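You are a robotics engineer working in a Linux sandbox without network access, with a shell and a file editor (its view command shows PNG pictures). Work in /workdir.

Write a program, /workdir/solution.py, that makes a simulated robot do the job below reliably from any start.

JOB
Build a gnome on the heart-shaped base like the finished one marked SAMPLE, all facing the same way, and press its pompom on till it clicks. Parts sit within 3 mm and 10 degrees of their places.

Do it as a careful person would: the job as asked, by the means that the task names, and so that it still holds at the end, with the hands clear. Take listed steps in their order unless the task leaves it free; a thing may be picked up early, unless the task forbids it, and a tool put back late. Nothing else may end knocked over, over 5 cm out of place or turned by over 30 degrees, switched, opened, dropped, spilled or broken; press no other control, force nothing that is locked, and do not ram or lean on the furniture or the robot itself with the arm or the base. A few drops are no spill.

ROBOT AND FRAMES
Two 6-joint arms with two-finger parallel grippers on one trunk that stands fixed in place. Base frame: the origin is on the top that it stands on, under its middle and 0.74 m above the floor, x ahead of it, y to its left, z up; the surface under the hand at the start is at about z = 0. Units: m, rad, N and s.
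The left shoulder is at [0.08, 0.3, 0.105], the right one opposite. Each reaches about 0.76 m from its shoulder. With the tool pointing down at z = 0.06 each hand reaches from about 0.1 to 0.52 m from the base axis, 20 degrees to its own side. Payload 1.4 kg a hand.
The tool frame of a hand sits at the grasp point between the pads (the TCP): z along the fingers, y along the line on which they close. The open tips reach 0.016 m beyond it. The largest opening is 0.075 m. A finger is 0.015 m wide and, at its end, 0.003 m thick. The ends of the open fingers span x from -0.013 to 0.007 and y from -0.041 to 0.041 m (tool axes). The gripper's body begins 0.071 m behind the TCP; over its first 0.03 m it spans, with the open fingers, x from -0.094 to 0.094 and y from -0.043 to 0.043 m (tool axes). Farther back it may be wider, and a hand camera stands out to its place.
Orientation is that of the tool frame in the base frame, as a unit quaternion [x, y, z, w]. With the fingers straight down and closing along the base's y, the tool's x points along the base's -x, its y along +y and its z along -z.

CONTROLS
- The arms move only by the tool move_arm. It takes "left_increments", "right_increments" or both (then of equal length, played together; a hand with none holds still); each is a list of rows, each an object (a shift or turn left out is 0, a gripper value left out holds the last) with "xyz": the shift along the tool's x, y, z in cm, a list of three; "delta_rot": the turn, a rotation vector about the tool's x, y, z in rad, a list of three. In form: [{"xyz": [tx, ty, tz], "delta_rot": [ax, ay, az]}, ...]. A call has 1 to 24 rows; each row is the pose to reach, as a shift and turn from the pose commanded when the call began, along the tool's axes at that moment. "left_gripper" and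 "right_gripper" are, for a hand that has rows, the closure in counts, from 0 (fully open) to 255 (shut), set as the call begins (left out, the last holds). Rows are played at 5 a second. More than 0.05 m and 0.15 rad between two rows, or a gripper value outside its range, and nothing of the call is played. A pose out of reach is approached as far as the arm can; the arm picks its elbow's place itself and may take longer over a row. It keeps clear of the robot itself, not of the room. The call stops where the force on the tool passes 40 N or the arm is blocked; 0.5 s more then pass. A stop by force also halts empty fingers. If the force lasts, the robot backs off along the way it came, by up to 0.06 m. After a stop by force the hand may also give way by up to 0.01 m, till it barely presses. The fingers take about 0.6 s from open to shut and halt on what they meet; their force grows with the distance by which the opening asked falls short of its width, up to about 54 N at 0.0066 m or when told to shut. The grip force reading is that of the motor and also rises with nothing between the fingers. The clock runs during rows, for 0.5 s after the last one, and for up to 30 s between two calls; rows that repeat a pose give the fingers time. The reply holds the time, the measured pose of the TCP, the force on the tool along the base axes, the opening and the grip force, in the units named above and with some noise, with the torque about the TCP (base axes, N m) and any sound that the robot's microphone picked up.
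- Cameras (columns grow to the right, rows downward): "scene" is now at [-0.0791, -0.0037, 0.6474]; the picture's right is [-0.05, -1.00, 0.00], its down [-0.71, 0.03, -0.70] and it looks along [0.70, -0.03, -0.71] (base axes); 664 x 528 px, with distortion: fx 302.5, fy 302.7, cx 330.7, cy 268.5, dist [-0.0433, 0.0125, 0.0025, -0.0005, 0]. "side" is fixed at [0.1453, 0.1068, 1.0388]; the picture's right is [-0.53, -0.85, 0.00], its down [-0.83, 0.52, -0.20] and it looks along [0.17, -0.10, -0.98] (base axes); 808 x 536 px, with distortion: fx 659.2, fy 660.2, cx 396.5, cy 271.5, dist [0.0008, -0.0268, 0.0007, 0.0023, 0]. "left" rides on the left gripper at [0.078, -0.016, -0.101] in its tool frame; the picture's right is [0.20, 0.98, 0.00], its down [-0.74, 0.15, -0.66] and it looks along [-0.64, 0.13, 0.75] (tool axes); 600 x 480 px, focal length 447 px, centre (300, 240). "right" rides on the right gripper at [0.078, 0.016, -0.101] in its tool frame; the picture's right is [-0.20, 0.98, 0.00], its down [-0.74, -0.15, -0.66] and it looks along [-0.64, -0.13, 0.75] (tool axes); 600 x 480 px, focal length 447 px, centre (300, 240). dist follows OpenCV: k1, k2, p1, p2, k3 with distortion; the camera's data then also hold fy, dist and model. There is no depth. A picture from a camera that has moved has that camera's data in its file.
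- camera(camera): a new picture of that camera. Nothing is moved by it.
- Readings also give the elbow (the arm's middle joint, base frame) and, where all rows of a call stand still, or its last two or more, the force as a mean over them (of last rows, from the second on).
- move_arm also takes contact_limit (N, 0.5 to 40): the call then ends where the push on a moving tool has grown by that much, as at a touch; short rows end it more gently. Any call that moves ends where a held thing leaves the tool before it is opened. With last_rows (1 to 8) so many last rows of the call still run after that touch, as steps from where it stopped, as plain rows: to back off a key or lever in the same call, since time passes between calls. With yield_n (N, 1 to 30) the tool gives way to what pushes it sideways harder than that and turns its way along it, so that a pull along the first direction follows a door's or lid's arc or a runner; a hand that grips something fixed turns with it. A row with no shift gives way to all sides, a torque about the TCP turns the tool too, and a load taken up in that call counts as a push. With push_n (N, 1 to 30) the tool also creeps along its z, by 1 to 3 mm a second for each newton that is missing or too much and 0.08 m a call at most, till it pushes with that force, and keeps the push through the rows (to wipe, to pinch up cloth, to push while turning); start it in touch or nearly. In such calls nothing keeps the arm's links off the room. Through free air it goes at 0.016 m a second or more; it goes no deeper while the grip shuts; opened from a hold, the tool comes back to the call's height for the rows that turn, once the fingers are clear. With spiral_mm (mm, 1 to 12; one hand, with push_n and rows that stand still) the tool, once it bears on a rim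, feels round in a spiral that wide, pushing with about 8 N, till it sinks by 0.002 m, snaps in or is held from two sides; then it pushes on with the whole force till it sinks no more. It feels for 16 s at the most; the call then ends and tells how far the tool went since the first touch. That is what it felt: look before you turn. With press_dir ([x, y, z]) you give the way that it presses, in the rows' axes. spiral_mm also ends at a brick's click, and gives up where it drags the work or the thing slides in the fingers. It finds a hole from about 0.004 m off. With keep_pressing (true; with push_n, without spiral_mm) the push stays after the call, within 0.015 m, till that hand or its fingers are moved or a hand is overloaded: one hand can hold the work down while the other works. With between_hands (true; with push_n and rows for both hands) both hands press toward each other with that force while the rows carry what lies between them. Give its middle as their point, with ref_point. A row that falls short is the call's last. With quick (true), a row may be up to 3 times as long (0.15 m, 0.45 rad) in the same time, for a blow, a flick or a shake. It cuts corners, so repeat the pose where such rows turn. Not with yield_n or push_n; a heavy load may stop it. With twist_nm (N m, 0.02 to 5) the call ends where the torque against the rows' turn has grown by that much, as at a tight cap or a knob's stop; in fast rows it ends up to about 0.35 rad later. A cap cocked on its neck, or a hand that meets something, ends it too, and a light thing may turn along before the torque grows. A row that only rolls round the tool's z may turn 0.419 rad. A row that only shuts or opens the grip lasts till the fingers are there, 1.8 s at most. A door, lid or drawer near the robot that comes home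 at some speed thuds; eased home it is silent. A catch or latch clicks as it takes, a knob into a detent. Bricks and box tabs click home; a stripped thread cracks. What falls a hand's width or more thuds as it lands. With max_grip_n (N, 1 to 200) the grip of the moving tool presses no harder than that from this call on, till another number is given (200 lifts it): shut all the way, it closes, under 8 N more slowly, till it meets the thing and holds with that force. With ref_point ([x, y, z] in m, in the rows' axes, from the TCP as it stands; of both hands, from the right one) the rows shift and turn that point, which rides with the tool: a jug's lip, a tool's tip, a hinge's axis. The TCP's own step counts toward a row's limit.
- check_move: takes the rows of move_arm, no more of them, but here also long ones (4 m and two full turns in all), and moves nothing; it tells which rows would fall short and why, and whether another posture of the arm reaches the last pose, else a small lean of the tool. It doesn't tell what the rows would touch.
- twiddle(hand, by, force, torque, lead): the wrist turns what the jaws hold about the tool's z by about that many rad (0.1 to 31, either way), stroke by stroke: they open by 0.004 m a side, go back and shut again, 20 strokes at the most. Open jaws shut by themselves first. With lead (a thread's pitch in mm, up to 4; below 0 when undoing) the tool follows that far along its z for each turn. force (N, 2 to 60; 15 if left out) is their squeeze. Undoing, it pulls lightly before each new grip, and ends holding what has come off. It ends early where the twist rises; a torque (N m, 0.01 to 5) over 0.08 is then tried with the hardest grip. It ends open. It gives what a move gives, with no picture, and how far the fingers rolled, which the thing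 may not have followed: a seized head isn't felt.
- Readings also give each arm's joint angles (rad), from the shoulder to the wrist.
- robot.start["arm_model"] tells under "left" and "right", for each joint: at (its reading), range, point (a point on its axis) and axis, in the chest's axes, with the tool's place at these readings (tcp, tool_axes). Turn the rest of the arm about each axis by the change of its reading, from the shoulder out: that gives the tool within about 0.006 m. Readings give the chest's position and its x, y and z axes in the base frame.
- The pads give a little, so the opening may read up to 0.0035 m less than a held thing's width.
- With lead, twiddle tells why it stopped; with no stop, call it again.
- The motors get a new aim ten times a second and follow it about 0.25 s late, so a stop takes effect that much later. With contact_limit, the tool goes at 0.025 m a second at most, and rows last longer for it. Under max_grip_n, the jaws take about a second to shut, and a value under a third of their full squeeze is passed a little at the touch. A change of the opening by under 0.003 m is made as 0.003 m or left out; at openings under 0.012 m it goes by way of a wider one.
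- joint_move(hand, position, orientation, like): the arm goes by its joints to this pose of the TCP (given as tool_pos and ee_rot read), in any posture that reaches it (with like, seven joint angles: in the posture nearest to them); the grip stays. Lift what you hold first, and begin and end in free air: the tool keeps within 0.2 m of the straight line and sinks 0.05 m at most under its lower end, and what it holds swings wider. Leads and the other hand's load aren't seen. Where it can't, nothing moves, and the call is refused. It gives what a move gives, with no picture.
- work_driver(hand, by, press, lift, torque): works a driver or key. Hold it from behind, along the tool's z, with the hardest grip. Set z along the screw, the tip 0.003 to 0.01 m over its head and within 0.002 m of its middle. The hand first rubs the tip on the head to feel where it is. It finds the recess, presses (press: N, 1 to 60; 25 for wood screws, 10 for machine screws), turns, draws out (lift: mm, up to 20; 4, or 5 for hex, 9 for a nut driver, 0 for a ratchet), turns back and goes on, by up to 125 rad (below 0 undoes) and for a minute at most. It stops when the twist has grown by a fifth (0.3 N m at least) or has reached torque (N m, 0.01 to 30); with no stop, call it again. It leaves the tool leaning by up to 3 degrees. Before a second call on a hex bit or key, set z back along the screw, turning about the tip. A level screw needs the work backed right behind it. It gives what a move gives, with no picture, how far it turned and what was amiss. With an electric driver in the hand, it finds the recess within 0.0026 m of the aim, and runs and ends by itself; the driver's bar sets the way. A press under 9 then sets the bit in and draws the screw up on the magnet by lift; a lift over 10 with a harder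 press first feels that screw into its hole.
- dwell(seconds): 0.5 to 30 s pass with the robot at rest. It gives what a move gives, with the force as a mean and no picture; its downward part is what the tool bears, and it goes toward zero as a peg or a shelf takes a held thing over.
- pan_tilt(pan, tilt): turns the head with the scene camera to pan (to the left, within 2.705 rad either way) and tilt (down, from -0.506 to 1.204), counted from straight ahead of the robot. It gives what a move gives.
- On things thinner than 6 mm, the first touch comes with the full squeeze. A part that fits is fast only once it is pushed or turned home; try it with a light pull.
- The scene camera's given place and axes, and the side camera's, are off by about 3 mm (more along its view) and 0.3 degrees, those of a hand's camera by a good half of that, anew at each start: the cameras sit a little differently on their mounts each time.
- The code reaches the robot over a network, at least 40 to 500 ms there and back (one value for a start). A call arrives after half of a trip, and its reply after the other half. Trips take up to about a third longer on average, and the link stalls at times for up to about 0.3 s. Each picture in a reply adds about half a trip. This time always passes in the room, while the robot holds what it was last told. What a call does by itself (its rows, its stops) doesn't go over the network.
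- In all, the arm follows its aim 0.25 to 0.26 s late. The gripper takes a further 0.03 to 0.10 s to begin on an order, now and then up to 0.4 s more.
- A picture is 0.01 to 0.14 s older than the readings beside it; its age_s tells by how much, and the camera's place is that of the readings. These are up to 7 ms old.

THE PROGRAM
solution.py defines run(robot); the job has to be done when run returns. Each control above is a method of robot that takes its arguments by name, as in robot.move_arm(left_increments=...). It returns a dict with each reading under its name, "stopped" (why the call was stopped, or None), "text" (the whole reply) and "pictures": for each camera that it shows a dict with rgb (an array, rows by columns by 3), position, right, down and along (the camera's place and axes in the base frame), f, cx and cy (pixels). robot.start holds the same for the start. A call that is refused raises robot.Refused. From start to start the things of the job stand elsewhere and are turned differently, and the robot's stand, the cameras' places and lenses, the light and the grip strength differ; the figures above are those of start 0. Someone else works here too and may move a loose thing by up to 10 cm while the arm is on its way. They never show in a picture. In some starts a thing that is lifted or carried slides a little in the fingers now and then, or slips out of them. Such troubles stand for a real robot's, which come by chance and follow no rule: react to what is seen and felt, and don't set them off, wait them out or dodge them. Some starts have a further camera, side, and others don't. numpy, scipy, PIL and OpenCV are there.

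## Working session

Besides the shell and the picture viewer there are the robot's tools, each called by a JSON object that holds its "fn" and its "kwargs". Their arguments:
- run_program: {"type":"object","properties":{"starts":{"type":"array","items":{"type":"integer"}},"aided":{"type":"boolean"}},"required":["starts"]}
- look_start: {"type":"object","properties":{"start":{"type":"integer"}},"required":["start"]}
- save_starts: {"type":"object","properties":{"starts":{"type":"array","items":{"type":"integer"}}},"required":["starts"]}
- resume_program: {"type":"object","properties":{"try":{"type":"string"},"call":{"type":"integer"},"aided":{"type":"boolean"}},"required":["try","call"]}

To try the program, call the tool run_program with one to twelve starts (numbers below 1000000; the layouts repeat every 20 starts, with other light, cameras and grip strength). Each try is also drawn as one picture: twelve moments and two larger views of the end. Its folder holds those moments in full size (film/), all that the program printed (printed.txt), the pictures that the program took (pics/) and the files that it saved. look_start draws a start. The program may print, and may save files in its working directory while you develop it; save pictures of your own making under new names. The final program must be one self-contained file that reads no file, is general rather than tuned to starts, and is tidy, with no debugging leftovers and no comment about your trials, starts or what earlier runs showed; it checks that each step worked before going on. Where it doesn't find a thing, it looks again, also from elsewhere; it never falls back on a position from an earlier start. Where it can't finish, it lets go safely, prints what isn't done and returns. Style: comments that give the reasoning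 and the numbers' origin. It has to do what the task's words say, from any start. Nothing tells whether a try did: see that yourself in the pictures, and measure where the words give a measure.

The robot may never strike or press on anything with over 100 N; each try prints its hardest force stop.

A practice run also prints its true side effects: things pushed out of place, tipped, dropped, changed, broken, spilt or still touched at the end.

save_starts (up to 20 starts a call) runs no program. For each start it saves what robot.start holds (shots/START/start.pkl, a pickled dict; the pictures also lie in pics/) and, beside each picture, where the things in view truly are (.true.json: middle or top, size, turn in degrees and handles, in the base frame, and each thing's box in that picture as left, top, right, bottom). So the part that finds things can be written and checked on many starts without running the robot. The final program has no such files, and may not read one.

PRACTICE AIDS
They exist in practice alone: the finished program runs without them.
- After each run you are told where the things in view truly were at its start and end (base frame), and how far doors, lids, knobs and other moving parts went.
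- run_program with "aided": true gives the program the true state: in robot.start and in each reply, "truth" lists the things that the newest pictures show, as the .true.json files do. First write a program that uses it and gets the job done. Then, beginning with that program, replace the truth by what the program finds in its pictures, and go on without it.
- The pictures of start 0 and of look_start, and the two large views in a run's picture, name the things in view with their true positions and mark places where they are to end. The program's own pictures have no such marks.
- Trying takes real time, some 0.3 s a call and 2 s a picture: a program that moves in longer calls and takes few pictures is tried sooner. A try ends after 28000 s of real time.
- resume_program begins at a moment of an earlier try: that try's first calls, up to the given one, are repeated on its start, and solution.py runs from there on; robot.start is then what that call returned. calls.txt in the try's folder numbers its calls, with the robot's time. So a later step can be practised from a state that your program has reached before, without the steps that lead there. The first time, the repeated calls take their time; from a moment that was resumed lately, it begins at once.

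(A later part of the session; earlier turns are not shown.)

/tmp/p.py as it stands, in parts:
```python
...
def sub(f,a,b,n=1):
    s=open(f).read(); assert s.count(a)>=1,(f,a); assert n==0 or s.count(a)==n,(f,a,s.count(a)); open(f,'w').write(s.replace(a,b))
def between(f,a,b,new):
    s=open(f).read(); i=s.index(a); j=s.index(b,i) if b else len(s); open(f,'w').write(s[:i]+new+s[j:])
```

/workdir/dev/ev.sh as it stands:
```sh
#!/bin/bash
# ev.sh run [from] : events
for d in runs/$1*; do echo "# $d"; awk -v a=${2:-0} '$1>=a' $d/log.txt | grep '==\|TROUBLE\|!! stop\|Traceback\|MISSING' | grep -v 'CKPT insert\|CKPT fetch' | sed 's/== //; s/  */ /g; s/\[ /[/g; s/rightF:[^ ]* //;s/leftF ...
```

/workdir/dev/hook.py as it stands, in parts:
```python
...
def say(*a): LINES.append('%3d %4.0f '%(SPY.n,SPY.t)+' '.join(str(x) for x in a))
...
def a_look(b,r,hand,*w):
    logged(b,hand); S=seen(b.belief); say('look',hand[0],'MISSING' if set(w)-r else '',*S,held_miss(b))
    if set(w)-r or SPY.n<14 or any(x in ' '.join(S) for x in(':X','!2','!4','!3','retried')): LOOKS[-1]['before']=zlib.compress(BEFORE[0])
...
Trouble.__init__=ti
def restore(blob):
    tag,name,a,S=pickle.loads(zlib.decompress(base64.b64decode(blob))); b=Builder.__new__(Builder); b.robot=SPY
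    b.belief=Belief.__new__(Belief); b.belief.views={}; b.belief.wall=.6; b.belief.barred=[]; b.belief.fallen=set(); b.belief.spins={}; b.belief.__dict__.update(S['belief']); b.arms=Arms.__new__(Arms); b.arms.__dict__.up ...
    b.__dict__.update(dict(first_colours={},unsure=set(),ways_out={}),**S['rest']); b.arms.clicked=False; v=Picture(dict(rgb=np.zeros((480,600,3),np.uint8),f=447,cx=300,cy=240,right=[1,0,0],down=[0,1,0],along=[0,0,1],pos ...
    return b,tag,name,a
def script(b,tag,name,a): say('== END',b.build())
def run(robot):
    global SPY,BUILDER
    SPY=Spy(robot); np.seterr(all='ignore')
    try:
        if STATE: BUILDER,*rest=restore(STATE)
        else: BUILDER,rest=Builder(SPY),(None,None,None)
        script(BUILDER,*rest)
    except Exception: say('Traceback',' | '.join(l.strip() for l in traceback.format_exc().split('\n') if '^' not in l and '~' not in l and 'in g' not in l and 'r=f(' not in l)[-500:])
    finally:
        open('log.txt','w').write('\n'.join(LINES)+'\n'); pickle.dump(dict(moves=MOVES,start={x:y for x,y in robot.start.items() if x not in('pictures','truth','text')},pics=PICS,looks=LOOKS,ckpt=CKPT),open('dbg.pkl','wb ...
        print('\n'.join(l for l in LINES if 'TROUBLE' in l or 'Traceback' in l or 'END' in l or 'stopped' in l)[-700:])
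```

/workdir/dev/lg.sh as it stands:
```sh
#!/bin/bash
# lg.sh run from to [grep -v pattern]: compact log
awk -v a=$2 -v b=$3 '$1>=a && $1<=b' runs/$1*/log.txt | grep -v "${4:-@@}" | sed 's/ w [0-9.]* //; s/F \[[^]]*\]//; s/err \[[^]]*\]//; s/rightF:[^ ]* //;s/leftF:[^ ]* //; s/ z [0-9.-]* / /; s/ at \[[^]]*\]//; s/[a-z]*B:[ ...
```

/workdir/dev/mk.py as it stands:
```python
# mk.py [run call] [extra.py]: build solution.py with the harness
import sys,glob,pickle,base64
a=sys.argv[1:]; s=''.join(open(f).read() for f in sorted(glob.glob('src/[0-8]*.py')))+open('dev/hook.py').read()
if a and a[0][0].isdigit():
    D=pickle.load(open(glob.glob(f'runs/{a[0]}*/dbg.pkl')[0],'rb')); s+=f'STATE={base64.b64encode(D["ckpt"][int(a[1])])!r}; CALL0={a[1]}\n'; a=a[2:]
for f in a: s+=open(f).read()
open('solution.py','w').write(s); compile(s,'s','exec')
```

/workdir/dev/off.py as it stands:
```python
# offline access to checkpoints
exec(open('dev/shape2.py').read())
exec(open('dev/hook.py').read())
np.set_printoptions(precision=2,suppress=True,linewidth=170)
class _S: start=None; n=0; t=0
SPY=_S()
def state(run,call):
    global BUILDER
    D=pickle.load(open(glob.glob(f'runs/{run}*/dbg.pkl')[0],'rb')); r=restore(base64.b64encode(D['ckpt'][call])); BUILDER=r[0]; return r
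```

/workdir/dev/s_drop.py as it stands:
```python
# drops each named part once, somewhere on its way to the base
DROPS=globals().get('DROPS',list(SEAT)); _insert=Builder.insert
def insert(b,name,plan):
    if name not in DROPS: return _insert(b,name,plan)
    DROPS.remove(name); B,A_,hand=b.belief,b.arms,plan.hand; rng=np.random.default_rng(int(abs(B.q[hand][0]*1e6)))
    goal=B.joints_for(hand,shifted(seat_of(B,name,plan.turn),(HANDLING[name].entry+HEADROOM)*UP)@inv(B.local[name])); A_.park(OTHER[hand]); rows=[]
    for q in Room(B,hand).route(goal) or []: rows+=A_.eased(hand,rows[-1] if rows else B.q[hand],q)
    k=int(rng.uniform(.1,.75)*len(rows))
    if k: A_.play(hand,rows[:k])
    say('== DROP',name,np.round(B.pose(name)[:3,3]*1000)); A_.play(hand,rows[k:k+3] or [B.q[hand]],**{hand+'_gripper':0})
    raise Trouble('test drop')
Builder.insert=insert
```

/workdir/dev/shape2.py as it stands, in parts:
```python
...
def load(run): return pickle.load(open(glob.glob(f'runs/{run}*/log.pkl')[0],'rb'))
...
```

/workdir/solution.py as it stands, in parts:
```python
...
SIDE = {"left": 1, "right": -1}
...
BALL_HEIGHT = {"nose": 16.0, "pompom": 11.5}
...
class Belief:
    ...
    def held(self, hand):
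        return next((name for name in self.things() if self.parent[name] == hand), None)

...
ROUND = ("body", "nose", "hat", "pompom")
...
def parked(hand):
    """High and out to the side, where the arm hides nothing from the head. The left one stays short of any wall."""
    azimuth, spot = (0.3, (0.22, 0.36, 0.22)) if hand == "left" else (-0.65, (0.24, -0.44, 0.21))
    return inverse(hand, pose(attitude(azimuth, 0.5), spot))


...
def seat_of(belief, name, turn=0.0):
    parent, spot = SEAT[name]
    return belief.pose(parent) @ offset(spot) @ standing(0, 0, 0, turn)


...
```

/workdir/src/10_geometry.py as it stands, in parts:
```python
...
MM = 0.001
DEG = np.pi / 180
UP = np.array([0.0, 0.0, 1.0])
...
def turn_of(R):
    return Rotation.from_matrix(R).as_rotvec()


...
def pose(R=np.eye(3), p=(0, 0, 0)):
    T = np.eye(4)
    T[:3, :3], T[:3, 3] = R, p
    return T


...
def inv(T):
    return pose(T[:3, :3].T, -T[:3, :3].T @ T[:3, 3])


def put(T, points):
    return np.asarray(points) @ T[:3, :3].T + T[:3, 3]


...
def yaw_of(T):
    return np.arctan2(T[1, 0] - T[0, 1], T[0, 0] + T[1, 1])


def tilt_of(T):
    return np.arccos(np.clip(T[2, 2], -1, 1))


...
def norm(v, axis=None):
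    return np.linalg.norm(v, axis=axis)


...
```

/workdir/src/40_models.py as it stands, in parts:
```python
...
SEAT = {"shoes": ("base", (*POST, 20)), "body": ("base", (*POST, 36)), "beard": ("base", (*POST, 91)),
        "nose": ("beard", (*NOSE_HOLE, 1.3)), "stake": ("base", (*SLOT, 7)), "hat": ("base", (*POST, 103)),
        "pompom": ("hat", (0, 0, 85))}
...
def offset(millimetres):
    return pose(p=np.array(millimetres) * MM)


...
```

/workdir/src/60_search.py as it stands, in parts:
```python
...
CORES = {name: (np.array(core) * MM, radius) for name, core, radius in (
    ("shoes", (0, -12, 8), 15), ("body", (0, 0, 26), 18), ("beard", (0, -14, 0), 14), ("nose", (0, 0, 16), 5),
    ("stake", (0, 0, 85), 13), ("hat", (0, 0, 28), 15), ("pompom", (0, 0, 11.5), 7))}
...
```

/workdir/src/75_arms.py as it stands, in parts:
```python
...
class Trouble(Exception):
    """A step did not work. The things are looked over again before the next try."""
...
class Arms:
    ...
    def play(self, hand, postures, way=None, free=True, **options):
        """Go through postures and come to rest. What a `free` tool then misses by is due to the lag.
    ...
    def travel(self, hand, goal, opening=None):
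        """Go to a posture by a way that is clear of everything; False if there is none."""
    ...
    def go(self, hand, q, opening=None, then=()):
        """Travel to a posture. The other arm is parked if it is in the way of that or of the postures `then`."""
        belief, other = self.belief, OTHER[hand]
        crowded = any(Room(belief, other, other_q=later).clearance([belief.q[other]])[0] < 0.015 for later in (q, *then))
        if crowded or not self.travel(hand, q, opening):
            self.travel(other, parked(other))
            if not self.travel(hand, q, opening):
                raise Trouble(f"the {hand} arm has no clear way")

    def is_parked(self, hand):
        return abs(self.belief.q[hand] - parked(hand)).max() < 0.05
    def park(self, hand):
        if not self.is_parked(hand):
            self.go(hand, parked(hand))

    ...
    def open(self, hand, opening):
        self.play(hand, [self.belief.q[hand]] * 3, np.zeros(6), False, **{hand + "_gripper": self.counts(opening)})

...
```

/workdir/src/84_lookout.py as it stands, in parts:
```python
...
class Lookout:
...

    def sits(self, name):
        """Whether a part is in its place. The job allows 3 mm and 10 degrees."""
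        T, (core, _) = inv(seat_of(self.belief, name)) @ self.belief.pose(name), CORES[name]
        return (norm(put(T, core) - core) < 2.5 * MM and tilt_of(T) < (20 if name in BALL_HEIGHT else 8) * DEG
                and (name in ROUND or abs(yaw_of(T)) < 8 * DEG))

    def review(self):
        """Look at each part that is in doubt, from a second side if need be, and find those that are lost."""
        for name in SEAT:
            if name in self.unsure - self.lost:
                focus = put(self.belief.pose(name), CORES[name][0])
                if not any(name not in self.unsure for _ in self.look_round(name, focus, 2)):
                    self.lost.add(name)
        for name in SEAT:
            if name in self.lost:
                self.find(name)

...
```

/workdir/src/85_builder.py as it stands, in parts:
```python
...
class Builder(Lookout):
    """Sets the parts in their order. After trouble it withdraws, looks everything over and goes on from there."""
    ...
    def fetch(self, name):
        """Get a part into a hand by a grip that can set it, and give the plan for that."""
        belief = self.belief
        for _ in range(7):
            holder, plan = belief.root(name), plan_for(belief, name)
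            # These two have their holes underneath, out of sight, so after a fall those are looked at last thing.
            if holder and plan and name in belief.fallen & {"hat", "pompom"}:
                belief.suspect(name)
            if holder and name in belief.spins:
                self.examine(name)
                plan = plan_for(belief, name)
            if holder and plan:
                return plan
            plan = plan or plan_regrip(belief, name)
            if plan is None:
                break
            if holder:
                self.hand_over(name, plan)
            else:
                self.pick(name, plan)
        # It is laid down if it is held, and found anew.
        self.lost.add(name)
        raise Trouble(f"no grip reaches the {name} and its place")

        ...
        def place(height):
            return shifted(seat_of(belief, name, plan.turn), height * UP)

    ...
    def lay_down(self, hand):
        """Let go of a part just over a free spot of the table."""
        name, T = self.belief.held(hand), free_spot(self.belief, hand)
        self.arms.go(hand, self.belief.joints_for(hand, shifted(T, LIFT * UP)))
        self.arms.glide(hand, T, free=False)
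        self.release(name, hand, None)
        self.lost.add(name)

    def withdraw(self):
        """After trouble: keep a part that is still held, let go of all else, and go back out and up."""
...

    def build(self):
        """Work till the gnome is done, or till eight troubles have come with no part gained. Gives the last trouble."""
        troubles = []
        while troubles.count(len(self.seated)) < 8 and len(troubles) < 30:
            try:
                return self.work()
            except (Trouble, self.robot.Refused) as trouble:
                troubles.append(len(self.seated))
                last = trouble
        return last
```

```bash
cd /workdir; cat > dev/t40.py <<'E'
exec(open('dev/off.py').read())
import glob
D=pickle.load(open(glob.glob('runs/037*/dbg.pkl')[0],'rb'))
for e in D['looks']:
    P=e['poses']
    if e['n']>200 and e['n']<360 and 'stake' in P:
        T=inv(P['base']@offset(SEAT['stake'][1]))@P['stake']
        if norm(T[:2,3])<.02: print(e['n'],e['cam'],T[:3,3]*1000,turn_of(T[:3,:3])/DEG,(put(T,CORES['stake'][0])-CORES['stake'][0])*1000)
print(CORES)
E
python3 dev/t40.py; ls runs/037_start2; cat runs/037_start2/printed.txt | tail -5; grep -n "stake" runs/037_start2/log.txt | sed -n 1,200p | grep "==" 
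```

```text
239 right [ 0.62  2.34 33.80] [ 0.11 -0.12 -0.13] [ 0.45  2.17 33.80]
240 left [ 0.65  2.48 33.64] [ 0.10 -0.14 -0.18] [ 0.43  2.32 33.64]
242 right [ 0.62 -0.72 22.53] [ 0.26  0.17 -0.14] [ 0.87 -1.10 22.53]
243 left [ 0.62 -0.67 22.49] [ 0.27  0.17 -0.13] [ 0.87 -1.06 22.49]
251 right [-0.64  1.24 17.55] [ 0.19 -0.35 -0.82] [-1.16  0.96 17.55]
252 left [-0.64  1.24 17.54] [ 0.18 -0.34 -0.81] [-1.15  0.98 17.53]
254 right [ 0.48 -0.64  7.91] [-1.27 -1.03 -0.79] [-1.04  1.26  7.87]
255 left [ 0.49 -0.66  7.94] [-1.29 -1.04 -0.77] [-1.04  1.26  7.90]
257 right [ 0.04 -0.93  0.65] [ 0.15 -0.23  0.07] [-0.29 -1.14  0.65]
258 left [ 0.05 -0.94  0.63] [ 0.14 -0.23  0.04] [-0.29 -1.15  0.63]
261 right [0.23 0.02 0.04] [-0.11  0.31  0.05] [0.70 0.18 0.04]
262 left [ 0.19 -0.06  0.20] [-0.07  0.32  0.18] [0.67 0.05 0.20]
264 right [ 0.19 -0.06  0.20] [-0.08  0.33  0.19] [0.67 0.05 0.20]
266 right [ 0.19 -0.06  0.20] [-0.08  0.33  0.20] [0.67 0.06 0.20]
268 right [ 0.19 -0.06  0.20] [-0.08  0.32  0.20] [0.67 0.05 0.20]
270 right [ 0.19 -0.07  0.21] [-0.08  0.33  0.20] [0.67 0.05 0.20]
274 right [ 0.19 -0.07  0.21] [-0.08  0.33  0.20] [0.67 0.05 0.20]
277 right [ 0.18 -0.08  0.24] [-0.09  0.37  0.19] [0.73 0.06 0.24]
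278 left [ 0.17 -0.08  0.25] [-0.09  0.37  0.17] [0.72 0.06 0.24]
280 right [ 0.18 -0.09  0.24] [-0.08  0.34  0.10] [0.69 0.04 0.24]
281 left [ 0.18 -0.09  0.24] [-0.08  0.35  0.11] [0.69 0.03 0.24]
283 right [ 0.19 -0.08  0.24] [-0.08  0.34  0.12] [0.69 0.04 0.24]
284 left [ 0.19 -0.08  0.24] [-0.08  0.34  0.13] [0.70 0.05 0.24]
287 right [ 0.14 -0.09  0.16] [-0.17 -0.20  0.62] [-0.16  0.17  0.16]
288 left [ 0.14 -0.09  0.17] [-0.17 -0.21  0.61] [-0.17  0.17  0.17]
290 right [0.16 0.38 1.08] [-1.67  0.15  0.99] [0.37 2.85 1.04]
291 left [0.14 0.39 1.00] [-1.72  0.15  0.89] [0.34 2.94 0.96]
294 right [0.15 0.36 0.93] [-1.92  0.11  0.79] [0.29 3.21 0.89]
295 left [0.15 0.38 0.88] [-2.07  0.08  0.78] [0.24 3.46 0.83]
299 left [0.14 0.38 0.88] [-2.08  0.08  0.79] [0.24 3.47 0.83]
301 left [0.14 0.39 0.88] [-2.08  0.08  0.79] [0.24 3.47 0.83]
303 left [0.14 0.39 0.88] [-2.08  0.08  0.79] [0.24 3.47 0.83]
305 left [0.14 0.39 0.88] [-2.08  0.08  0.79] [0.24 3.48 0.83]
312 left [0.14 0.39 0.88] [-2.08  0.08  0.80] [0.24 3.48 0.83]
315 left [0.15 0.38 0.89] [-2.07  0.08  0.80] [0.25 3.44 0.83]
316 right [0.15 0.38 0.85] [-2.10  0.08  0.77] [0.25 3.49 0.80]
318 left [0.15 0.38 0.86] [-2.09  0.08  0.77] [0.25 3.48 0.80]
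319 right [0.15 0.38 0.86] [-2.08  0.08  0.73] [0.26 3.46 0.80]
326 left [0.15 0.38 0.86] [-2.08  0.08  0.73] [0.25 3.46 0.80]
327 right [0.15 0.37 0.86] [-2.07  0.08  0.69] [0.25 3.44 0.81]
329 left [0.14 0.37 0.85] [-2.08  0.08  0.68] [0.25 3.45 0.80]
330 right [0.14 0.36 0.87] [-2.06  0.08  0.68] [0.24 3.42 0.81]
332 left [0.14 0.36 0.87] [-2.06  0.08  0.68] [0.24 3.42 0.81]
333 right [0.14 0.36 0.88] [-2.05  0.08  0.69] [0.24 3.40 0.82]
340 left [0.14 0.36 0.88] [-2.07  0.08  0.69] [0.24 3.43 0.82]
341 right [0.20 0.39 1.09] [-2.21  0.54  0.62] [0.99 3.67 1.02]
343 right [0.15 0.42 1.13] [-2.19  0.50  1.11] [0.86 3.68 1.06]
348 scene [0.14 0.42 1.14] [-2.20  0.49  1.13] [0.85 3.68 1.07]
350 right [0.06 0.44 1.00] [-2.50  0.43  0.94] [0.67 4.15 0.91]
354 scene [0.06 0.44 1.00] [-2.50  0.43  0.94] [0.67 4.15 0.92]
356 right [0.03 0.46 0.96] [-2.54  0.43  0.94] [0.65 4.23 0.87]
{'shoes': (array([ 0.00, -0.01,  0.01]), 15), 'body': (array([0.00, 0.00, 0.03]), 18), 'beard': (array([ 0.00, -0.01,  0.00]), 14), 'nose': (array([0.00, 0.00, 0.02]), 5), 'stake': (array([0.00, 0.00, 0.09]), 13), 'hat': (array([0.00, 0.00, 0.03]), 15), 'pompom': (array([0.00, 0.00, 0.01]), 7)}
calls.txt
dbg.pkl
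film
film.png
log.txt
pics
printed.txt
solution.py
369  628 TROUBLE the right arm has no clear way
375  647 TROUBLE the right arm has no clear way
381  666 TROUBLE the right arm has no clear way
387  685 TROUBLE the right arm has no clear way
387  685 == END the right arm has no clear way
234:220  373 == CKPT fetch stake
235:220  373 == take stake right cost 0.1 w 54 az 0 pitch 12 (world pitch 12) turn 0.0
249:235  400 == CKPT insert stake
276:262  434 == set stake
372:348  558 == CKPT fetch stake
373:348  558 == take stake right cost 0.3 w 4 az 90 pitch 18 (world pitch 19) turn None
381:354  578 == CKPT fetch stake
382:354  578 == take stake right cost 0.3 w 4 az 90 pitch 18 (world pitch 19) turn None
390:360  598 == CKPT fetch stake
391:360  598 == take stake right cost 0.3 w 4 az 90 pitch 18 (world pitch 19) turn None
399:366  617 == CKPT fetch stake
400:366  617 == take stake right cost 0.3 w 4 az 90 pitch 18 (world pitch 19) turn None
408:372  637 == CKPT fetch stake
409:372  637 == take stake right cost 0.3 w 4 az 90 pitch 18 (world pitch 19) turn None
417:378  655 == CKPT fetch stake
418:378  655 == take stake right cost 0.3 w 4 az 90 pitch 18 (world pitch 19) turn None
426:384  674 == CKPT fetch stake
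427:384  674 == take stake right cost 0.3 w 4 az 90 pitch 18 (world pitch 19) turn None
```

```bash
cd /workdir; python3 dev/ov.py 037 2 1.0 343:stake:50:130 350:stake:50:130
```

```text
(no output)
```

View /workdir/v/a.png

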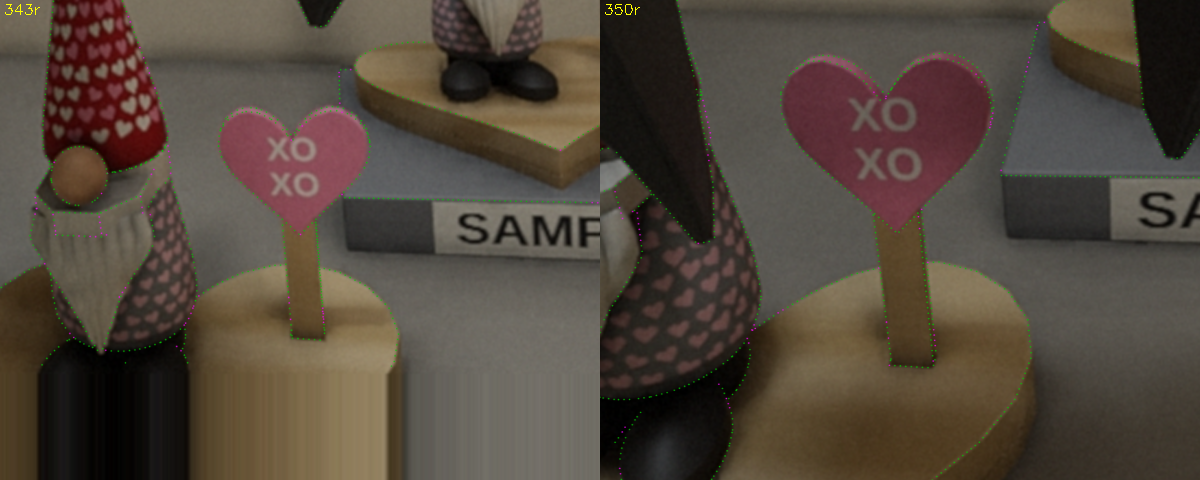

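```bash
cd /workdir; bash dev/lg.sh 037 276 300
```

```text
276 464 move l 15 [hat xy [1.8 -1.5] (entry+17.4) rot [-0.3 -0.4 -0.1]]
277 464 look r hat:.96/87/0 base:.66/60/2 stake:.67/109/1 beard:.88/60/0 [hat xy [2.0 -1.4] (entry+17.4) rot [-0.3 -0.4 -0.0]]
278 464 look l base:.82/102/1 hat:.88/54/1 beard:.62/208/2 body:.86/79/0 shoes:.72/99/2 nose:.72/48/2 [hat xy [2.0 -1.3] (entry+17.3) rot [-0.5 -0.5 0
279 466 move r 2 [hat xy [-0.4 -0.7] (entry+8.3) rot [-0.3 -0.0 -0.2]]
280 466 look r hat:.90/86/0 base:.61/56/1 stake:.65/112/1 beard:.80/77/1 nose:.82/67/1 [hat xy [-0.6 -0.8] (entry+8.5) rot [-0.3 0.0 -0.4]]
281 466 look l base:.87/91/0 hat:.85/59/1 beard:.68/208/0 body:.86/79/0 shoes:.76/96/0 [hat xy [-0.5 -0.9] (entry+8.5) rot [-0.4 -0.0 -0.3]]
282 469 move r ..+-.- [hat xy [0.0 -0.4] (entry+3.7) rot [0.1 -0.6 0.5]]
283 469 look r hat:.95/86/0 base:.62/40/0 stake:.66/119/1 beard:.74/90/1 nose:.79/90/1 [hat xy [0.2 -0.5] (entry+3.6) rot [0.1 -0.6 0.6]]
284 469 look l base:.89/86/1 hat:.77/64/1 beard:.69/207/1 body:.85/79/0 shoes:.77/95/0 [hat xy [0.2 -0.6] (entry+3.6) rot [0.0 -0.6 0.6]]
285 471 move r .+.... [hat xy [0.0 -0.2] (entry-3.0) rot [-0.8 -1.1 0.6]]
286 473 move r .+.... [hat xy [0.2 0.1] (entry-3.1) rot [-0.8 -1.1 0.6]]
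287 473 look r hat:.94/86/0 base:.70/28/0 stake:.69/129/2!0.1 beard:.78/102/2 nose:.78/117/0 [hat xy [0.0 -0.1] (entry-2.7) rot [-0.8 -1.1 0.6]]
288 473 look l base:.86/81/0 hat:.79/69/0 beard:.67/199/0 body:.85/80/0 shoes:.74/67/1 [hat xy [-0.0 -0.0] (entry-2.7) rot [-0.9 -1.1 0.6]]
289 475 move r 3 [hat xy [0.3 1.9] (entry-24.0) rot [0.2 0.3 0.2]]
290 475 look r MISSING hat:.93/71/0 beard:.46/153/7 stake:.68/195/11!0.4 nose:.81/140/1 body:.85/23/1 [hat xy [0.7 -0.4] (entry-24.5) rot [0.2 0.4 -0.
291 475 look l base:.89/73/3 hat:.82/70/1 beard:.59/127/2 body:.83/80/0 shoes:.64/91/1 [hat xy [0.6 -0.0] (entry-24.6) rot [0.1 0.3 -0.3]]
292 478 move r ...... 
293 480 move r 4 
294 480 look r MISSING hat:.83/121/1 stake:.71/116/4 
295 480 look l base:.91/73/2 hat:.78/72/3 beard:.53/128/1 body:.84/80/0 shoes:.75/94/0 nose:.54/50/0 
295 480 == set hat
295 480 == CKPT fetch pompom
295 480 == take pompom left cost 0.7az -60 pitch 50 (world pitch 50) turn 0.0
297 488 move r 25 
298 493 move l 19 
299 493 look l pompom:.71/119/0 
300 495 move l 3 
```

```bash
cd /workdir; cat dev/p.py; head -40 src/10_geometry.py; cat src/82_regrip.py
```

```text
import re
def sub(f,a,b,n=1):
    s=open(f).read(); assert s.count(a)>=1,(f,a); assert n==0 or s.count(a)==n,(f,a,s.count(a)); open(f,'w').write(s.replace(a,b))
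def between(f,a,b,new):
    s=open(f).read(); i=s.index(a); j=s.index(b,i) if b else len(s); open(f,'w').write(s[:i]+new+s[j:])
from collections import namedtuple
from copy import copy, deepcopy
from functools import cached_property, lru_cache
from itertools import product

import cv2
import numpy as np
from scipy.sparse.csgraph import dijkstra
from scipy.spatial import ConvexHull
from scipy.spatial.distance import cdist
from scipy.spatial.transform import Rotation

MM = 0.001
DEG = np.pi / 180
UP = np.array([0.0, 0.0, 1.0])


# ---------------------------------------------------------------- poses
# A pose is a 4 x 4 matrix. A twist is a shift of its origin and a turn about
# that origin, six numbers along the axes of the frame that the pose is given in.

def rot(v):
    return cv2.Rodrigues(np.array(v, float))[0]


def turn_of(R):
    return Rotation.from_matrix(R).as_rotvec()


def rot_x(a):
    c, s = np.cos(a), np.sin(a)
    return np.array([[1, 0, 0], [0, c, -s], [0, s, c]])


def rot_y(a):
    c, s = np.cos(a), np.sin(a)
    return np.array([[c, 0, s], [0, 1, 0], [-s, 0, c]])


def rot_z(a):
# ---------------------------------------------------------------- from hand to hand
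# A part that has fallen over, or lies awkwardly, is picked up by any pinch that reaches it.
# It is then passed between the hands until one has it by a grip to set it with.

# The jaws open this much wider than the part, and a hand comes in along its fingers from this far.
SNUG = 0.016
RUN_IN = 0.07


def diameters(width, height):
    return [(width, (0, 0, height), (x, y, 0)) for x, y in circle(1, corners=12)[:6]]


# Lines between two opposite faces of each part: width, middle and direction.
PINCH_LINES = {
    "shoes": [(42, (0, 0, 8), (1, 0, 0)), (56.4, (0, -28, 6), (1, 0, 0))]
    + [(16, (x, y, 8), UP) for x, y in ((0, 13), (12, 6), (-12, 6))],
    "body": diameters(55, 16) + diameters(49, 40) + [(55, (x, y, 27.5), UP) for x, y in circle(13, corners=4)],
    "beard": [(45.1, (0, 0, 6), (1, 0, 0)), (39.2, (0, -20, 4.4), (1, 0, 0))]
    + [(12, (x, y, 6), UP) for x, y in ((0, 14), (13, 5), (-13, 5))],
    "nose": [(19, (0, 0, 16), across) for across in directions(36)[:18]] + diameters(4.9, 3),
    "stake": [(12.1, (0, 0, 45), (1, 0, 0)), (54.2, (0, 0, 89), (1, 0, 0)), (4, (0, 0, 40), (0, 1, 0)),
              (4.2, (0, 0, 76), (0, 1, 0))],
    "hat": diameters(44.5, 11) + diameters(35, 34),
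    "pompom": [(24.9, (0, 0, 11.5), across) for across in directions(36)[:18]],
}
# Where such a line meets the pads, with a cost: flat parts and the nose's peg may get only a corner of the tips.
PINCH_PADS = [(0, (0.3, 0, 12)), (0.2, (0.3, 0, 13.5)), (0.4, (3.5, 0, 13.5)), (0.4, (-3.5, 0, 13.5))]


def backed(T, distance):
    """A tool's pose drawn back along its fingers."""
    return shifted(T, -distance * T[:3, 2])


def solids_gap(model, spheres):
    return min((piece.distance(spheres[:, :3]) - spheres[:, 3]).min() for piece in model if isinstance(piece, Solid))


@lru_cache(None)
def pinches(name):
    """Grips on each of those lines, from all round, by which a hand meets no other bit of the part."""
    found = []
    for (width, middle, across), side, angle in product(PINCH_LINES[name], (1, -1), range(0, 360, 18)):
        R = pointing(side * np.array(across), angle * DEG)[:, [1, 2, 0]]
        for cost, pad in PINCH_PADS[:1 if name in ROUND and width > 6 else None]:
            grip = Grip(cost, pose(R, (middle - R @ pad) * MM), width * MM)
            stages = product(SIDE, ((0, grip.width + 0.003), (0.015, opening_for(grip.width, SNUG))))
            if all(solids_gap(MODELS[name], spheres_at(backed(grip.pose, back), hand_spheres(hand, opening))) > 0
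                   for hand, (back, opening) in stages):
                found.append(grip)
    return found


def hands_gap(giver, one, other):
    """The least room between the hands while the taker comes in and shuts and the giver opens and leaves."""
    least = np.inf
    for backs in ((None, None), (None, 0), (0, None), (None, 0.012), (0.012, None), (None, 0.03), (0.03, None)):
        hands = [(hand, grip.pose, grip.width) if back is None else (hand, backed(grip.pose, back), opening_for(grip.width, SNUG))
                 for hand, grip, back in zip((giver, OTHER[giver]), (one, other), backs)]
        for (_, T, opening), (hand, U, width) in (hands, hands[::-1]):
            least = min(least, solids_gap(hand_model(opening), spheres_at(inv(T) @ U, hand_spheres(hand, width))))
        least = min(least, gap(*(spheres_at(T, hand_spheres(hand, width)) for hand, T, width in hands)).min())
        if least < MM:
            break
    return least


@lru_cache(None)
def offerings(hand):
    """Postures that hold a hand out over the middle of the table, turned every way that it can draw back from."""
    spots = np.random.default_rng(0).uniform((0.2, -0.12, 0.14), (0.42, 0.12, 0.3), (300, 16, 3))
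    poses = [pose(pointing(z, roll * np.pi / 8), spot)
             for z, row in zip(directions(300), spots) for roll, spot in enumerate(row)]
    found = [(inverse(hand, T, 0.2), inverse(hand, backed(T, RUN_IN), 0.1), T) for T in poses]
    return [(q, back, T) for q, back, T in found if q is not None and back is not None]


def meeting(belief, giver, far, near=None):
    """(cost, the giver's posture) from which the other hand can come to the pose `far`, clear
    of everything, and on to the pose `near`. Both poses are in the frame of the giver's tool."""
    taker, options = OTHER[giver], []
    for q, back, T in offerings(giver):
        postures = [inverse(taker, T @ far, 0.15)]
        if postures[0] is not None and near is not None:
            postures.append(inverse(taker, T @ near, 0.15))
        if postures[-1] is not None:
            options.append((strain([q, *postures], 1) + 3 * T[2, 3], q, back))
    for cost, q, back in sorted(options, key=lambda option: option[0])[:12]:
        met = belief.supposing(postures={giver: q, taker: parked(taker)})
        postures = [met.joints_for(taker, met.pose(giver) @ T, 0.05) for T in (far, far if near is None else near)]
        if (all(p is not None for p in postures) and Room(met, giver).clearance([q, back]).min() > 0.02
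                and Room(met, taker).clearance(postures[:1])[0] > 0.006
                and Room(met, taker, other_q=parked(giver)).clearance(postures).min() > 0.015):
            return cost, q
    return np.inf, None


def showing(belief, lens, name):
    """The holder's posture, and the other tool's pose in its tool frame, that best test a part's likelier spins."""
    holder, T, odds = belief.root(name), belief.pose(name), np.exp(belief.spins[name] - belief.spins[name].max())
    focus, back, mount = put(T, CORES[name][0]), inv(belief.pose(holder)), belief.local[OTHER[holder] + " camera"]
    spins = [T @ SPINS[name][k] for k in np.random.default_rng(0).choice(len(odds), 16, p=odds / odds.sum())]
    screens = [(belief.model(holder + " fingers"), belief.pose(holder), 1.2 * MM)]

    def shown(way):
        view = View(lens, aiming(pointing(way), focus, 0.2, 0), screens)
        return sum(len(tell_points(name, spin, view)[0]) for spin in spins)

    for way in sorted(directions(80), key=lambda way: -shown(way))[:20]:
        tools = [back @ aiming(pointing(way, roll * np.pi / 3), focus, 0.22, 0.15) @ inv(mount) for roll in range(6)]
        (cost, posture), tool = min(((meeting(belief, holder, tool), tool) for tool in tools), key=lambda met: met[0][0])
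        if cost < np.inf:
            return posture, tool
    return None, None


def ways_to_begin(belief, name):
    """A plan for each hand and pinch that can pick a part up as it lies."""
    plans = []
    for hand in SIDE:
        alone = belief.supposing(postures={OTHER[hand]: parked(OTHER[hand])})
        for grip in pinches(name) + HANDLING[name].grips:
            R, opening, away = belief.pose(name)[:3, :3] @ grip.pose[:3, :3], opening_for(grip.width, SNUG), -grip.pose[:3, 2]
            if R[2, 2] < -0.4:
                # The tips may graze what the part lies on. Jaws that close aslant would tip it.
                cost = taking_cost(Room(alone, hand, opening), name, grip, away, 0.0025 if name in ("nose", "stake") else 0)
                plans.append(Plan(cost + grip.cost / 2 + abs(R[2, 1]), hand, grip, opening, away))
    return ranked(plans)


def thinned(items, count):
    return [items[k] for k in np.random.default_rng(0).permutation(len(items))[:count]]


def plan_regrip(belief, name):
    """The next step on the cheapest way from hand to hand: picking the part up, or taking it over. Or None."""
    holder = belief.root(name)
    if holder:
        begins = [Plan(0, holder, grip_held(belief, name), 0)]
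    else:
        begins = ways_to_begin(belief, name)[:50]
    between = [Plan(0, hand, grip, opening_for(grip.width, SNUG), -grip.pose[:3, 2])
               for hand in SIDE for grip in thinned(pinches(name), 70)]
    ends = ways_to_end(belief, name)[:60]
    nodes, meetings = [None, *begins, *between, *ends], {}
    # A handover costs 3, and more the less the hands come from opposite sides.
    aways, hands = np.array([-plan.grip.pose[:3, 2] for plan in nodes[1:]]), np.array([plan.hand for plan in nodes[1:]])
    lengths = np.full((len(nodes) + 1,) * 2, np.inf)
    lengths[1:-1, 1:-1] = np.where((aways @ aways.T < 0) & (hands[:, None] != hands), 4 + aways @ aways.T, np.inf)
    lengths[0, 1:1 + len(begins)] = [1 + plan.cost for plan in begins]
    lengths[len(nodes) - len(ends):-1, -1] = [1 + plan.cost for plan in ends]

    def true_length(i, j):
        if i == 0 or j == len(nodes):
            return lengths[i, j]
        giver, one, other = nodes[i].hand, nodes[i].grip, nodes[j].grip
        room = hands_gap(giver, one, other)
        if room < MM:
            return np.inf
        near, holding = inv(one.pose) @ other.pose, belief.supposing({name: inv(one.pose)}, parent=giver)
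        cost, meetings[i, j] = meeting(holding, giver, backed(near, RUN_IN), near)
        return lengths[i, j] + max(0, 3 - room / MM) if cost < np.inf else np.inf

    found = shortest_path(lengths, true_length)
    if found is None:
        return None if holder else cheapest(begins)
    first, second = found[1][1:3]
    return nodes[second]._replace(meeting=meetings[first, second]) if holder else nodes[first]
```

```bash
cd /workdir; cat > /tmp/e.py <<'E'
exec(open('dev/p.py').read())
f='src/84_lookout.py'
between(f,'    def sits(self','    def review','''    def sits(self, name):
        """Whether a part is in its place. The job allows 3 mm and 10 degrees; a ball's lean hardly shows."""
        T, centre = inv(seat_of(self.belief, name)) @ self.belief.pose(name), BALL_HEIGHT.get(name, 0) * MM * UP
        return (norm(put(T, centre) - centre) < 2.8 * MM and tilt_of(T) < (20 if name in BALL_HEIGHT else 8) * DEG
                and (name in ROUND or abs(yaw_of(T)) < 8 * DEG))

''')
f='src/75_arms.py'
sub(f,'''            if not self.travel(hand, q, opening):
                raise Trouble(f"the {hand} arm has no clear way")
''','''            if not self.travel(hand, q, opening):
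                belief.barred += [(hand, q)] * (norm(q - parked(hand)) > 0.2)
                raise Trouble(f"the {hand} arm has no clear way")
''')
f='src/85_builder.py'
sub(f,'''        # It is laid down if it is held, and found anew.
        self.lost.add(name)
''','''        # It is laid down if it is held, and found anew; and every posture gets another chance.
        self.lost.add(name)
        belief.barred.clear()
''')
between(f,'    def build(self',None,'''    def build(self):
        """Work till the gnome is done, or till eight troubles have come with no part gained. Gives the last trouble."""
        troubles = []
        while troubles.count(len(self.seated)) < 8 and len(troubles) < 30:
            try:
                return self.work()
            # Whatever has gone wrong, a refused call too, the cure is the same: withdraw and look again.
            except Exception as trouble:
                troubles.append(len(self.seated))
                last = trouble
        return last

    def leave(self):
        """Lay down what is still held and take the hands away, as far as each of those steps works."""
        with suppress(Exception):
            self.withdraw()
        for hand in SIDE:
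            with suppress(Exception):
                if self.belief.held(hand):
                    self.lay_down(hand)
                self.arms.park(hand)
''')
sub('src/10_geometry.py','from copy import','from contextlib import suppress\nfrom copy import')
open('src/00_header.py','w').write('''"""Builds the gnome on its heart-shaped base, like the sample, and presses its pompom on.

The arms' readings are off by millimetres and degrees, while the parts fit with under a millimetre of play.
So everything is done by sight: models of the parts are fitted to the edges in each picture, and one Kalman
filter learns from these fits both where the things are and how each arm errs. One hand carries a part
while the other hand's camera watches it from the side.

The base is first turned by its post to face as the sample does. Then come shoes, body, beard, nose, stake,
hat and pompom. Each grip and each fit is checked. A part that has been moved or has fallen is looked for,
picked up as it lies and, if need be, passed from hand to hand until it can be set.
"""

''')
open('src/90_run.py','w').write('''

def run(robot):
    builder = Builder(robot)
    trouble = builder.build()
    if trouble is None:
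        print("The gnome is built and its pompom has clicked.")
    else:
        builder.leave()
        missing = [name for name in SEAT if name not in builder.seated]
        print(f"Stopped because {trouble}. Not done: {', '.join(missing) or 'the last check'}.")
''')
open('dev/final.py','w').write('''import glob
s=''.join(open(f).read() for f in sorted(glob.glob('src/*.py'))); compile(s,'s','exec'); open('solution.py','w').write(s)
''')
sub('dev/hook.py',"def restore(blob):","""_work=Builder.work
def work(b):
    try: return _work(b)
    except Trouble: raise
    except Exception: say('Traceback',tb()); raise
Builder.work=work
def tb(): return ' | '.join(l.strip() for l in traceback.format_exc().split('\\n') if '^' not in l and '~' not in l and 'in g' not in l and 'r=f(' not in l)[-500:]
def restore(blob):""")
sub('dev/hook.py',"'MISSING' if set(w)-r else ''","'MISSING' if set(w)-r-{'stray'} and len(w)==1 else ''")
sub('dev/hook.py',"def script(b,tag,name,a): say('== END',b.build())","def script(b,tag,name,a):\n    r=b.build(); say('== END',r)\n    if r: b.leave()")
E
python3 /tmp/e.py; python3 dev/final.py; python3 dev/mk.py dev/s_drop.py
```

```text
(no output)
```

{"fn": "run_program", "kwargs": {"starts": [3], "aided": true}}

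```text
start 3: the program ran to its end; ended at 1805 s after 766 calls; force stops 0; side effects: none; picture: runs/038_start3/film.png
truly, at the start (base frame, m): gnome base middle [0.315, -0.006, 0.064], turned -99.0 degrees; gnome shoe block middle [0.249, 0.313, 0.023], turned -92.0 degrees; gnome body middle [0.343, 0.22, 0.043], turned -92.0 degrees; gnome beard middle [0.347, 0.31, 0.052], turned -92.0 degrees; gnome nose middle [0.292, -0.146, 0.013], turned -110.0 degrees; gnome hat middle [0.342, -0.336, 0.075], turned -71.0 degrees; heart stake middle [0.328, -0.235, 0.054], turned -71.0 degrees; pink pompom middle [0.223, -0.297, 0.04], turned -71.0 degrees; beard board middle [0.295, 0.267, 0.041], turned -92.0 degrees; sample gnome middle [0.526, -0.265, 0.121], turned -74.0 degrees; hat board middle [0.273, -0.301, 0.014], turned -71.0 degrees
truly, at the end (base frame, m): gnome base middle [0.332, -0.026, 0.064], turned -74.0 degrees; gnome shoe block middle [0.334, -0.011, 0.028], turned -74.0 degrees; gnome body middle [0.345, -0.007, 0.064], turned -167.0 degrees; gnome beard middle [0.336, -0.01, 0.074], turned -74.0 degrees; gnome nose middle [0.314, -0.016, 0.105], turned -176.0 degrees; gnome hat middle [0.345, -0.007, 0.15], turned -76.0 degrees; heart stake middle [0.375, -0.068, 0.058], turned -74.0 degrees; pink pompom middle [0.345, -0.007, 0.2], turned 147.0 degrees; beard board middle [0.295, 0.267, 0.041], turned -92.0 degrees; hat board middle [0.273, -0.301, 0.014], turned -71.0 degrees; sample gnome middle [0.526, -0.265, 0.121], turned -74.0 degrees
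 40  108 TROUBLE test drop
114  278 TROUBLE test drop
231  538 TROUBLE test drop
307  722 TROUBLE test drop
441 1057 TROUBLE test drop
566 1331 !! stopped in row 4 (right hand): the held thing left the tool; the commanded pose is now the measured one 
566 1331 TROUBLE the right arm was stopped: stopped in row 4 (right hand): the held thing left the tool; the commanded pose is now the measured one
677 1603 TROUBLE test drop
766 1805 == END None
```

```bash
cd /workdir; W=150 bash dev/ev.sh 038
```

```text
# runs/038_start3
 14 37 look l MISSING base:0.79/145/1 beardB:0.86/116/1 nose:X shoes:0.94/121/2 body:0.82/127/1 beard:0.68/55/2 
 17 48 look l MISSING beardB:0.91/132/4 nose:X shoes:0.87/97/1 body:0.65/37/3 (retried) 
 17 48 CKPT find nose
 20 56 identify nose [292 -148 12] [0.292, -0.146, 0.013]
 25 70 lies q 0.65 0s
 25 70 spin margin 5.6 best 10.3 turn 3
 25 70 identified True at [294 -147 12] tilt 3 yaw 1 SPIN? true [292 -146 13] tilt 0
 25 70 take shoes left cost 2.0 w 42 az -30 pitch 50 (world pitch 50) turn 0.0
 39 107 DROP shoes [308.0 131.0 138.0]
 40 108 TROUBLE test drop
 53 140 CKPT find shoes
 56 148 identify shoes [304 116 12] [0.3, 0.126, 0.008]
 60 161 lies q 0.82 15s
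 60 161 identified True at [298 126 8] tilt 0 yaw -112 true [300 126 8] tilt 0
 60 161 take shoes left cost 1.8 w 42 az 10 pitch 50 (world pitch 50) turn 0.0
 98 243 set shoes
 98 243 take body right cost 0.1 w 55 az 60 pitch 42 (world pitch 42) turn 0.0
113 277 DROP body [342.0 194.0 62.0]
114 278 TROUBLE test drop
128 314 CKPT find body
131 321 identify body [288 108 12] [0.287, 0.092, 0.026]
136 336 lies q 0.79 5s
136 336 spin margin 29.8 best 64.3 turn 39
136 336 identified True at [285 91 26] tilt 98 yaw -78 true [287 92 26] tilt 98
136 336 take base right cost 0.3 w 9 az 0 pitch 36 (world pitch 36) turn 25
154 382 take body right cost 0.3 w 55 az -126 pitch 90 (world pitch 9) turn None
168 414 CKPT handover body
168 414 hand over body left cost 0.0 w 55 az 30 pitch 42 (world pitch 136) turn 270
187 462 handed at [224 62 180] tilt 73 yaw 126 true [225 62 180] tilt 73
214 503 set body
214 503 take beard left cost 0.5 w 45 az 0 pitch 36 (world pitch 36) turn 0.0
230 537 DROP beard [226.0 354.0 201.0]
231 538 TROUBLE test drop
242 562 CKPT find beard
244 566 identify beard [220 364 27] [0.217, 0.351, 0.014]
248 574 lies q 0.78 28s
248 574 identified True at [215 351 15] tilt 27 yaw -84 true [217 351 14] tilt 27
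248 574 take beard left cost 1.0 w 45 az -8 pitch 28 (world pitch 9) turn 0.0
282 654 set beard
282 654 take nose right cost 0.5 w 19 az -90 pitch 30 (world pitch 29) turn 120
296 685 CKPT examine nose
302 702 spin margin 12.3 best 9.8 turn 3
305 715 examined at [212 -92 170] tilt 71 yaw -40 true [214 -92 170] tilt 72
306 720 DROP nose [280.0 -41.0 139.0]
307 722 TROUBLE test drop
316 743 CKPT find nose
318 748 identify nose [328 -116 12] [0.332, -0.112, 0.007]
323 763 lies q 0.66 0s
323 763 spin margin 0.5 best 5.5 turn 155
323 763 identified True at [329 -116 6] tilt 2 yaw 0 SPIN? true [332 -112 7] tilt 64
323 763 take nose right cost 1.1 w 19 az -60 pitch 30 (world pitch 31) turn 90
336 793 CKPT examine nose
341 810 spin margin 4.0 best 8.5 turn 148
348 843 spin margin 5.2 best 5.8 turn 123
355 875 spin margin 8.5 best 6.1 turn 123
358 888 examined at [284 -54 140] tilt 72 yaw -50 true [286 -53 139] tilt 73
358 888 CKPT handover nose
358 888 hand over nose left cost 0.0 w 5 az -3 pitch 180 (world pitch 108) turn None
378 932 handed at [254 44 170] tilt 116 yaw -19 true [256 45 170] tilt 117
378 932 CKPT handover nose
378 932 hand over nose right cost 0.3 w 19 az 75 pitch 30 (world pitch 142) turn 315
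402 990 handed at [315 -37 198] tilt 98 yaw 135 true [316 -37 198] tilt 98
425 1025 set nose
425 1025 take stake right cost 0.1 w 54 az 0 pitch 12 (world pitch 12) turn 0.0
440 1056 DROP stake [363.0 -160.0 51.0]
441 1057 TROUBLE test drop
452 1087 CKPT find stake
454 1091 identify stake [436 -112 12] [0.421, -0.137, 0.003]
459 1107 lies q 0.81 16s
459 1107 spin margin 50.2 best 53.2 turn 180
459 1107 identified True at [421 -137 2] tilt 90 yaw -73 true [421 -137 3] tilt 90
459 1107 take stake right cost 1.0 w 54 az 0 pitch 108 (world pitch 18) turn None
480 1156 CKPT handover stake
480 1156 hand over stake left cost 0.0 w 12 az -180 pitch 126 (world pitch 143) turn None
503 1205 handed at [367 -1 270] tilt 85 yaw -0 true [368 0 269] tilt 85
503 1205 CKPT handover stake
503 1205 hand over stake right cost 0.1 w 54 az 0 pitch 12 (world pitch 84) turn 0.0
523 1252 handed at [318 62 154] tilt 60 yaw 12 true [320 62 154] tilt 60
551 1297 set stake
551 1297 take hat right cost 1.0 w 44 az 30 pitch 46 (world pitch 46) turn 0.0
566 1331 !! stopped in row 4 (right hand): the held thing left the tool; the commanded pose is now the measured one 
566 1331 TROUBLE the right arm was stopped: stopped in row 4 (right hand): the held thing left the tool; the commanded pose is now the measured one
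576 1357 CKPT find hat
578 1361 identify hat [364 -328 40] [0.354, -0.291, 0.042]
583 1376 lies q 0.52 8s
586 1394 lies q 0.57 10s
586 1394 spin margin 0.0 best 3.0 turn 42
586 1394 identified True at [351 -291 42] tilt 103 yaw 120 SPIN? true [354 -291 42] tilt 103
586 1394 take hat right cost 0.4 w 44 az -90 pitch 108 (world pitch 7) turn None
598 1424 CKPT examine hat
605 1446 spin margin 16.8 best 34.9 turn 18
608 1456 examined at [383 -118 185] tilt 129 yaw 86 true [385 -117 186] tilt 129
608 1456 CKPT handover hat
608 1456 hand over hat left cost 0.3 w 44 az 150 pitch 46 (world pitch 84) turn 180
628 1504 handed at [361 17 273] tilt 77 yaw 98 true [362 17 273] tilt 76
628 1504 CKPT examine hat
634 1521 spin margin 19.6 best 33.3 turn 0
637 1534 examined at [271 19 174] tilt 54 yaw 143 true [273 19 173] tilt 55
658 1566 set hat
658 1566 take pompom left cost 0.5 w 25 az -90 pitch 42 (world pitch 42) turn 210
676 1601 DROP pompom [255.0 -261.0 103.0]
677 1603 TROUBLE test drop
685 1625 CKPT find pompom
687 1632 identify pompom [276 -288 40] [0.277, -0.285, 0.039]
692 1645 lies q 0.73 0s
692 1645 spin margin 10.5 best 13.5 turn 149
692 1645 identified True at [275 -286 40] tilt 148 yaw -18 true [277 -285 39] tilt 146
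692 1645 take pompom right cost 0.3 w 25 az -78 pitch 147 (world pitch 7) turn None
704 1667 CKPT handover pompom
704 1667 hand over pompom left cost 0.0 w 25 az 75 pitch 42 (world pitch 165) turn 45
725 1716 handed at [327 -54 267] tilt 107 yaw -166 true [329 -54 267] tilt 108
725 1716 CKPT examine pompom
730 1728 spin margin 8.9 best 11.5 turn 3
733 1742 examined at [254 3 135] tilt 77 yaw -120 true [256 4 135] tilt 79
761 1787 set pompom
766 1805 END None
```

View /workdir/runs/038_start3/film.png

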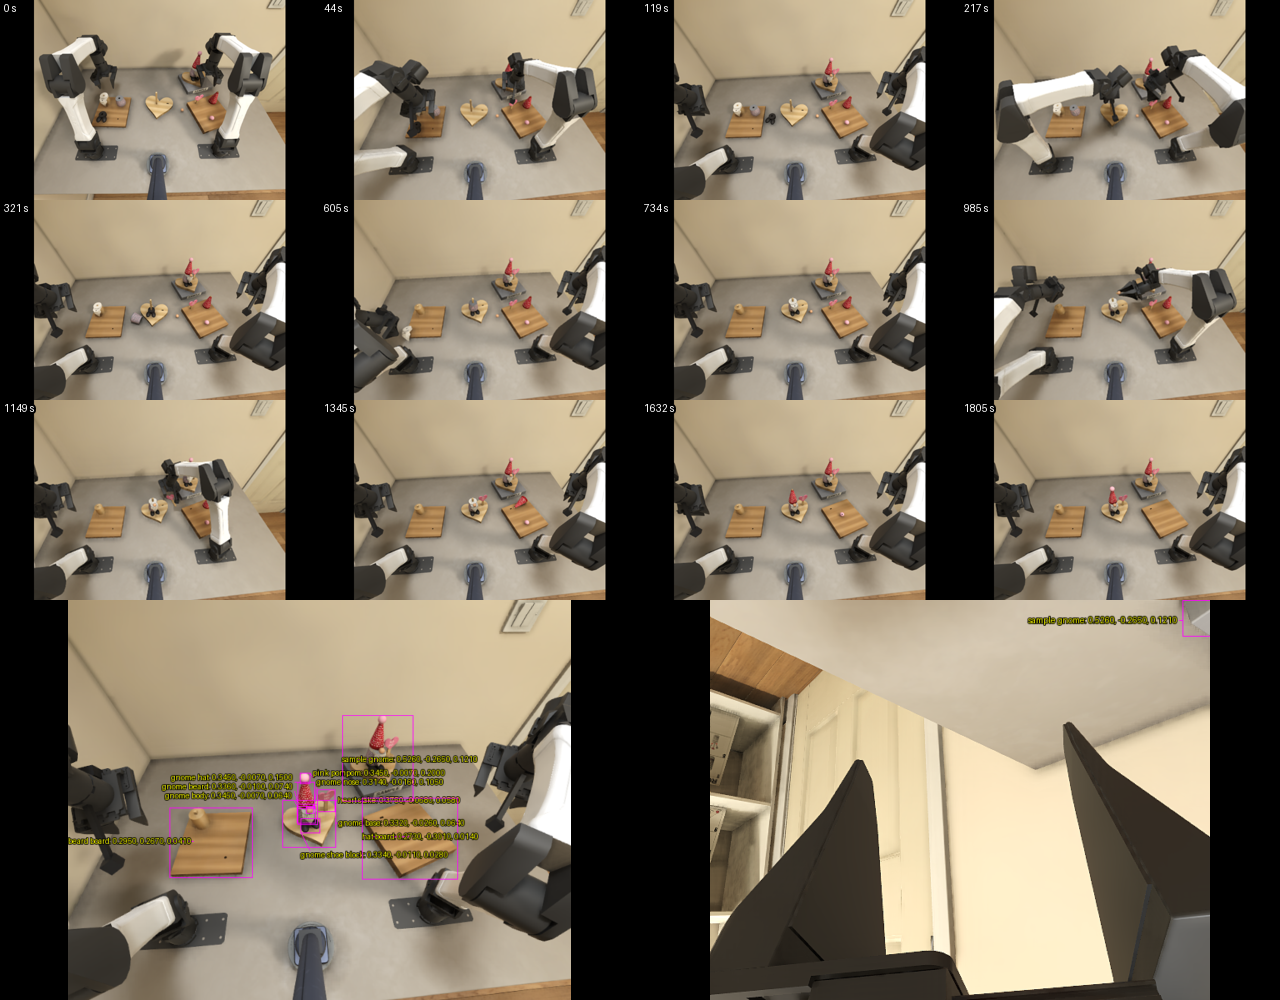

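```bash
cd /workdir; cp -r src bak/src038; python3 dev/mk.py
```

```text
(no output)
```

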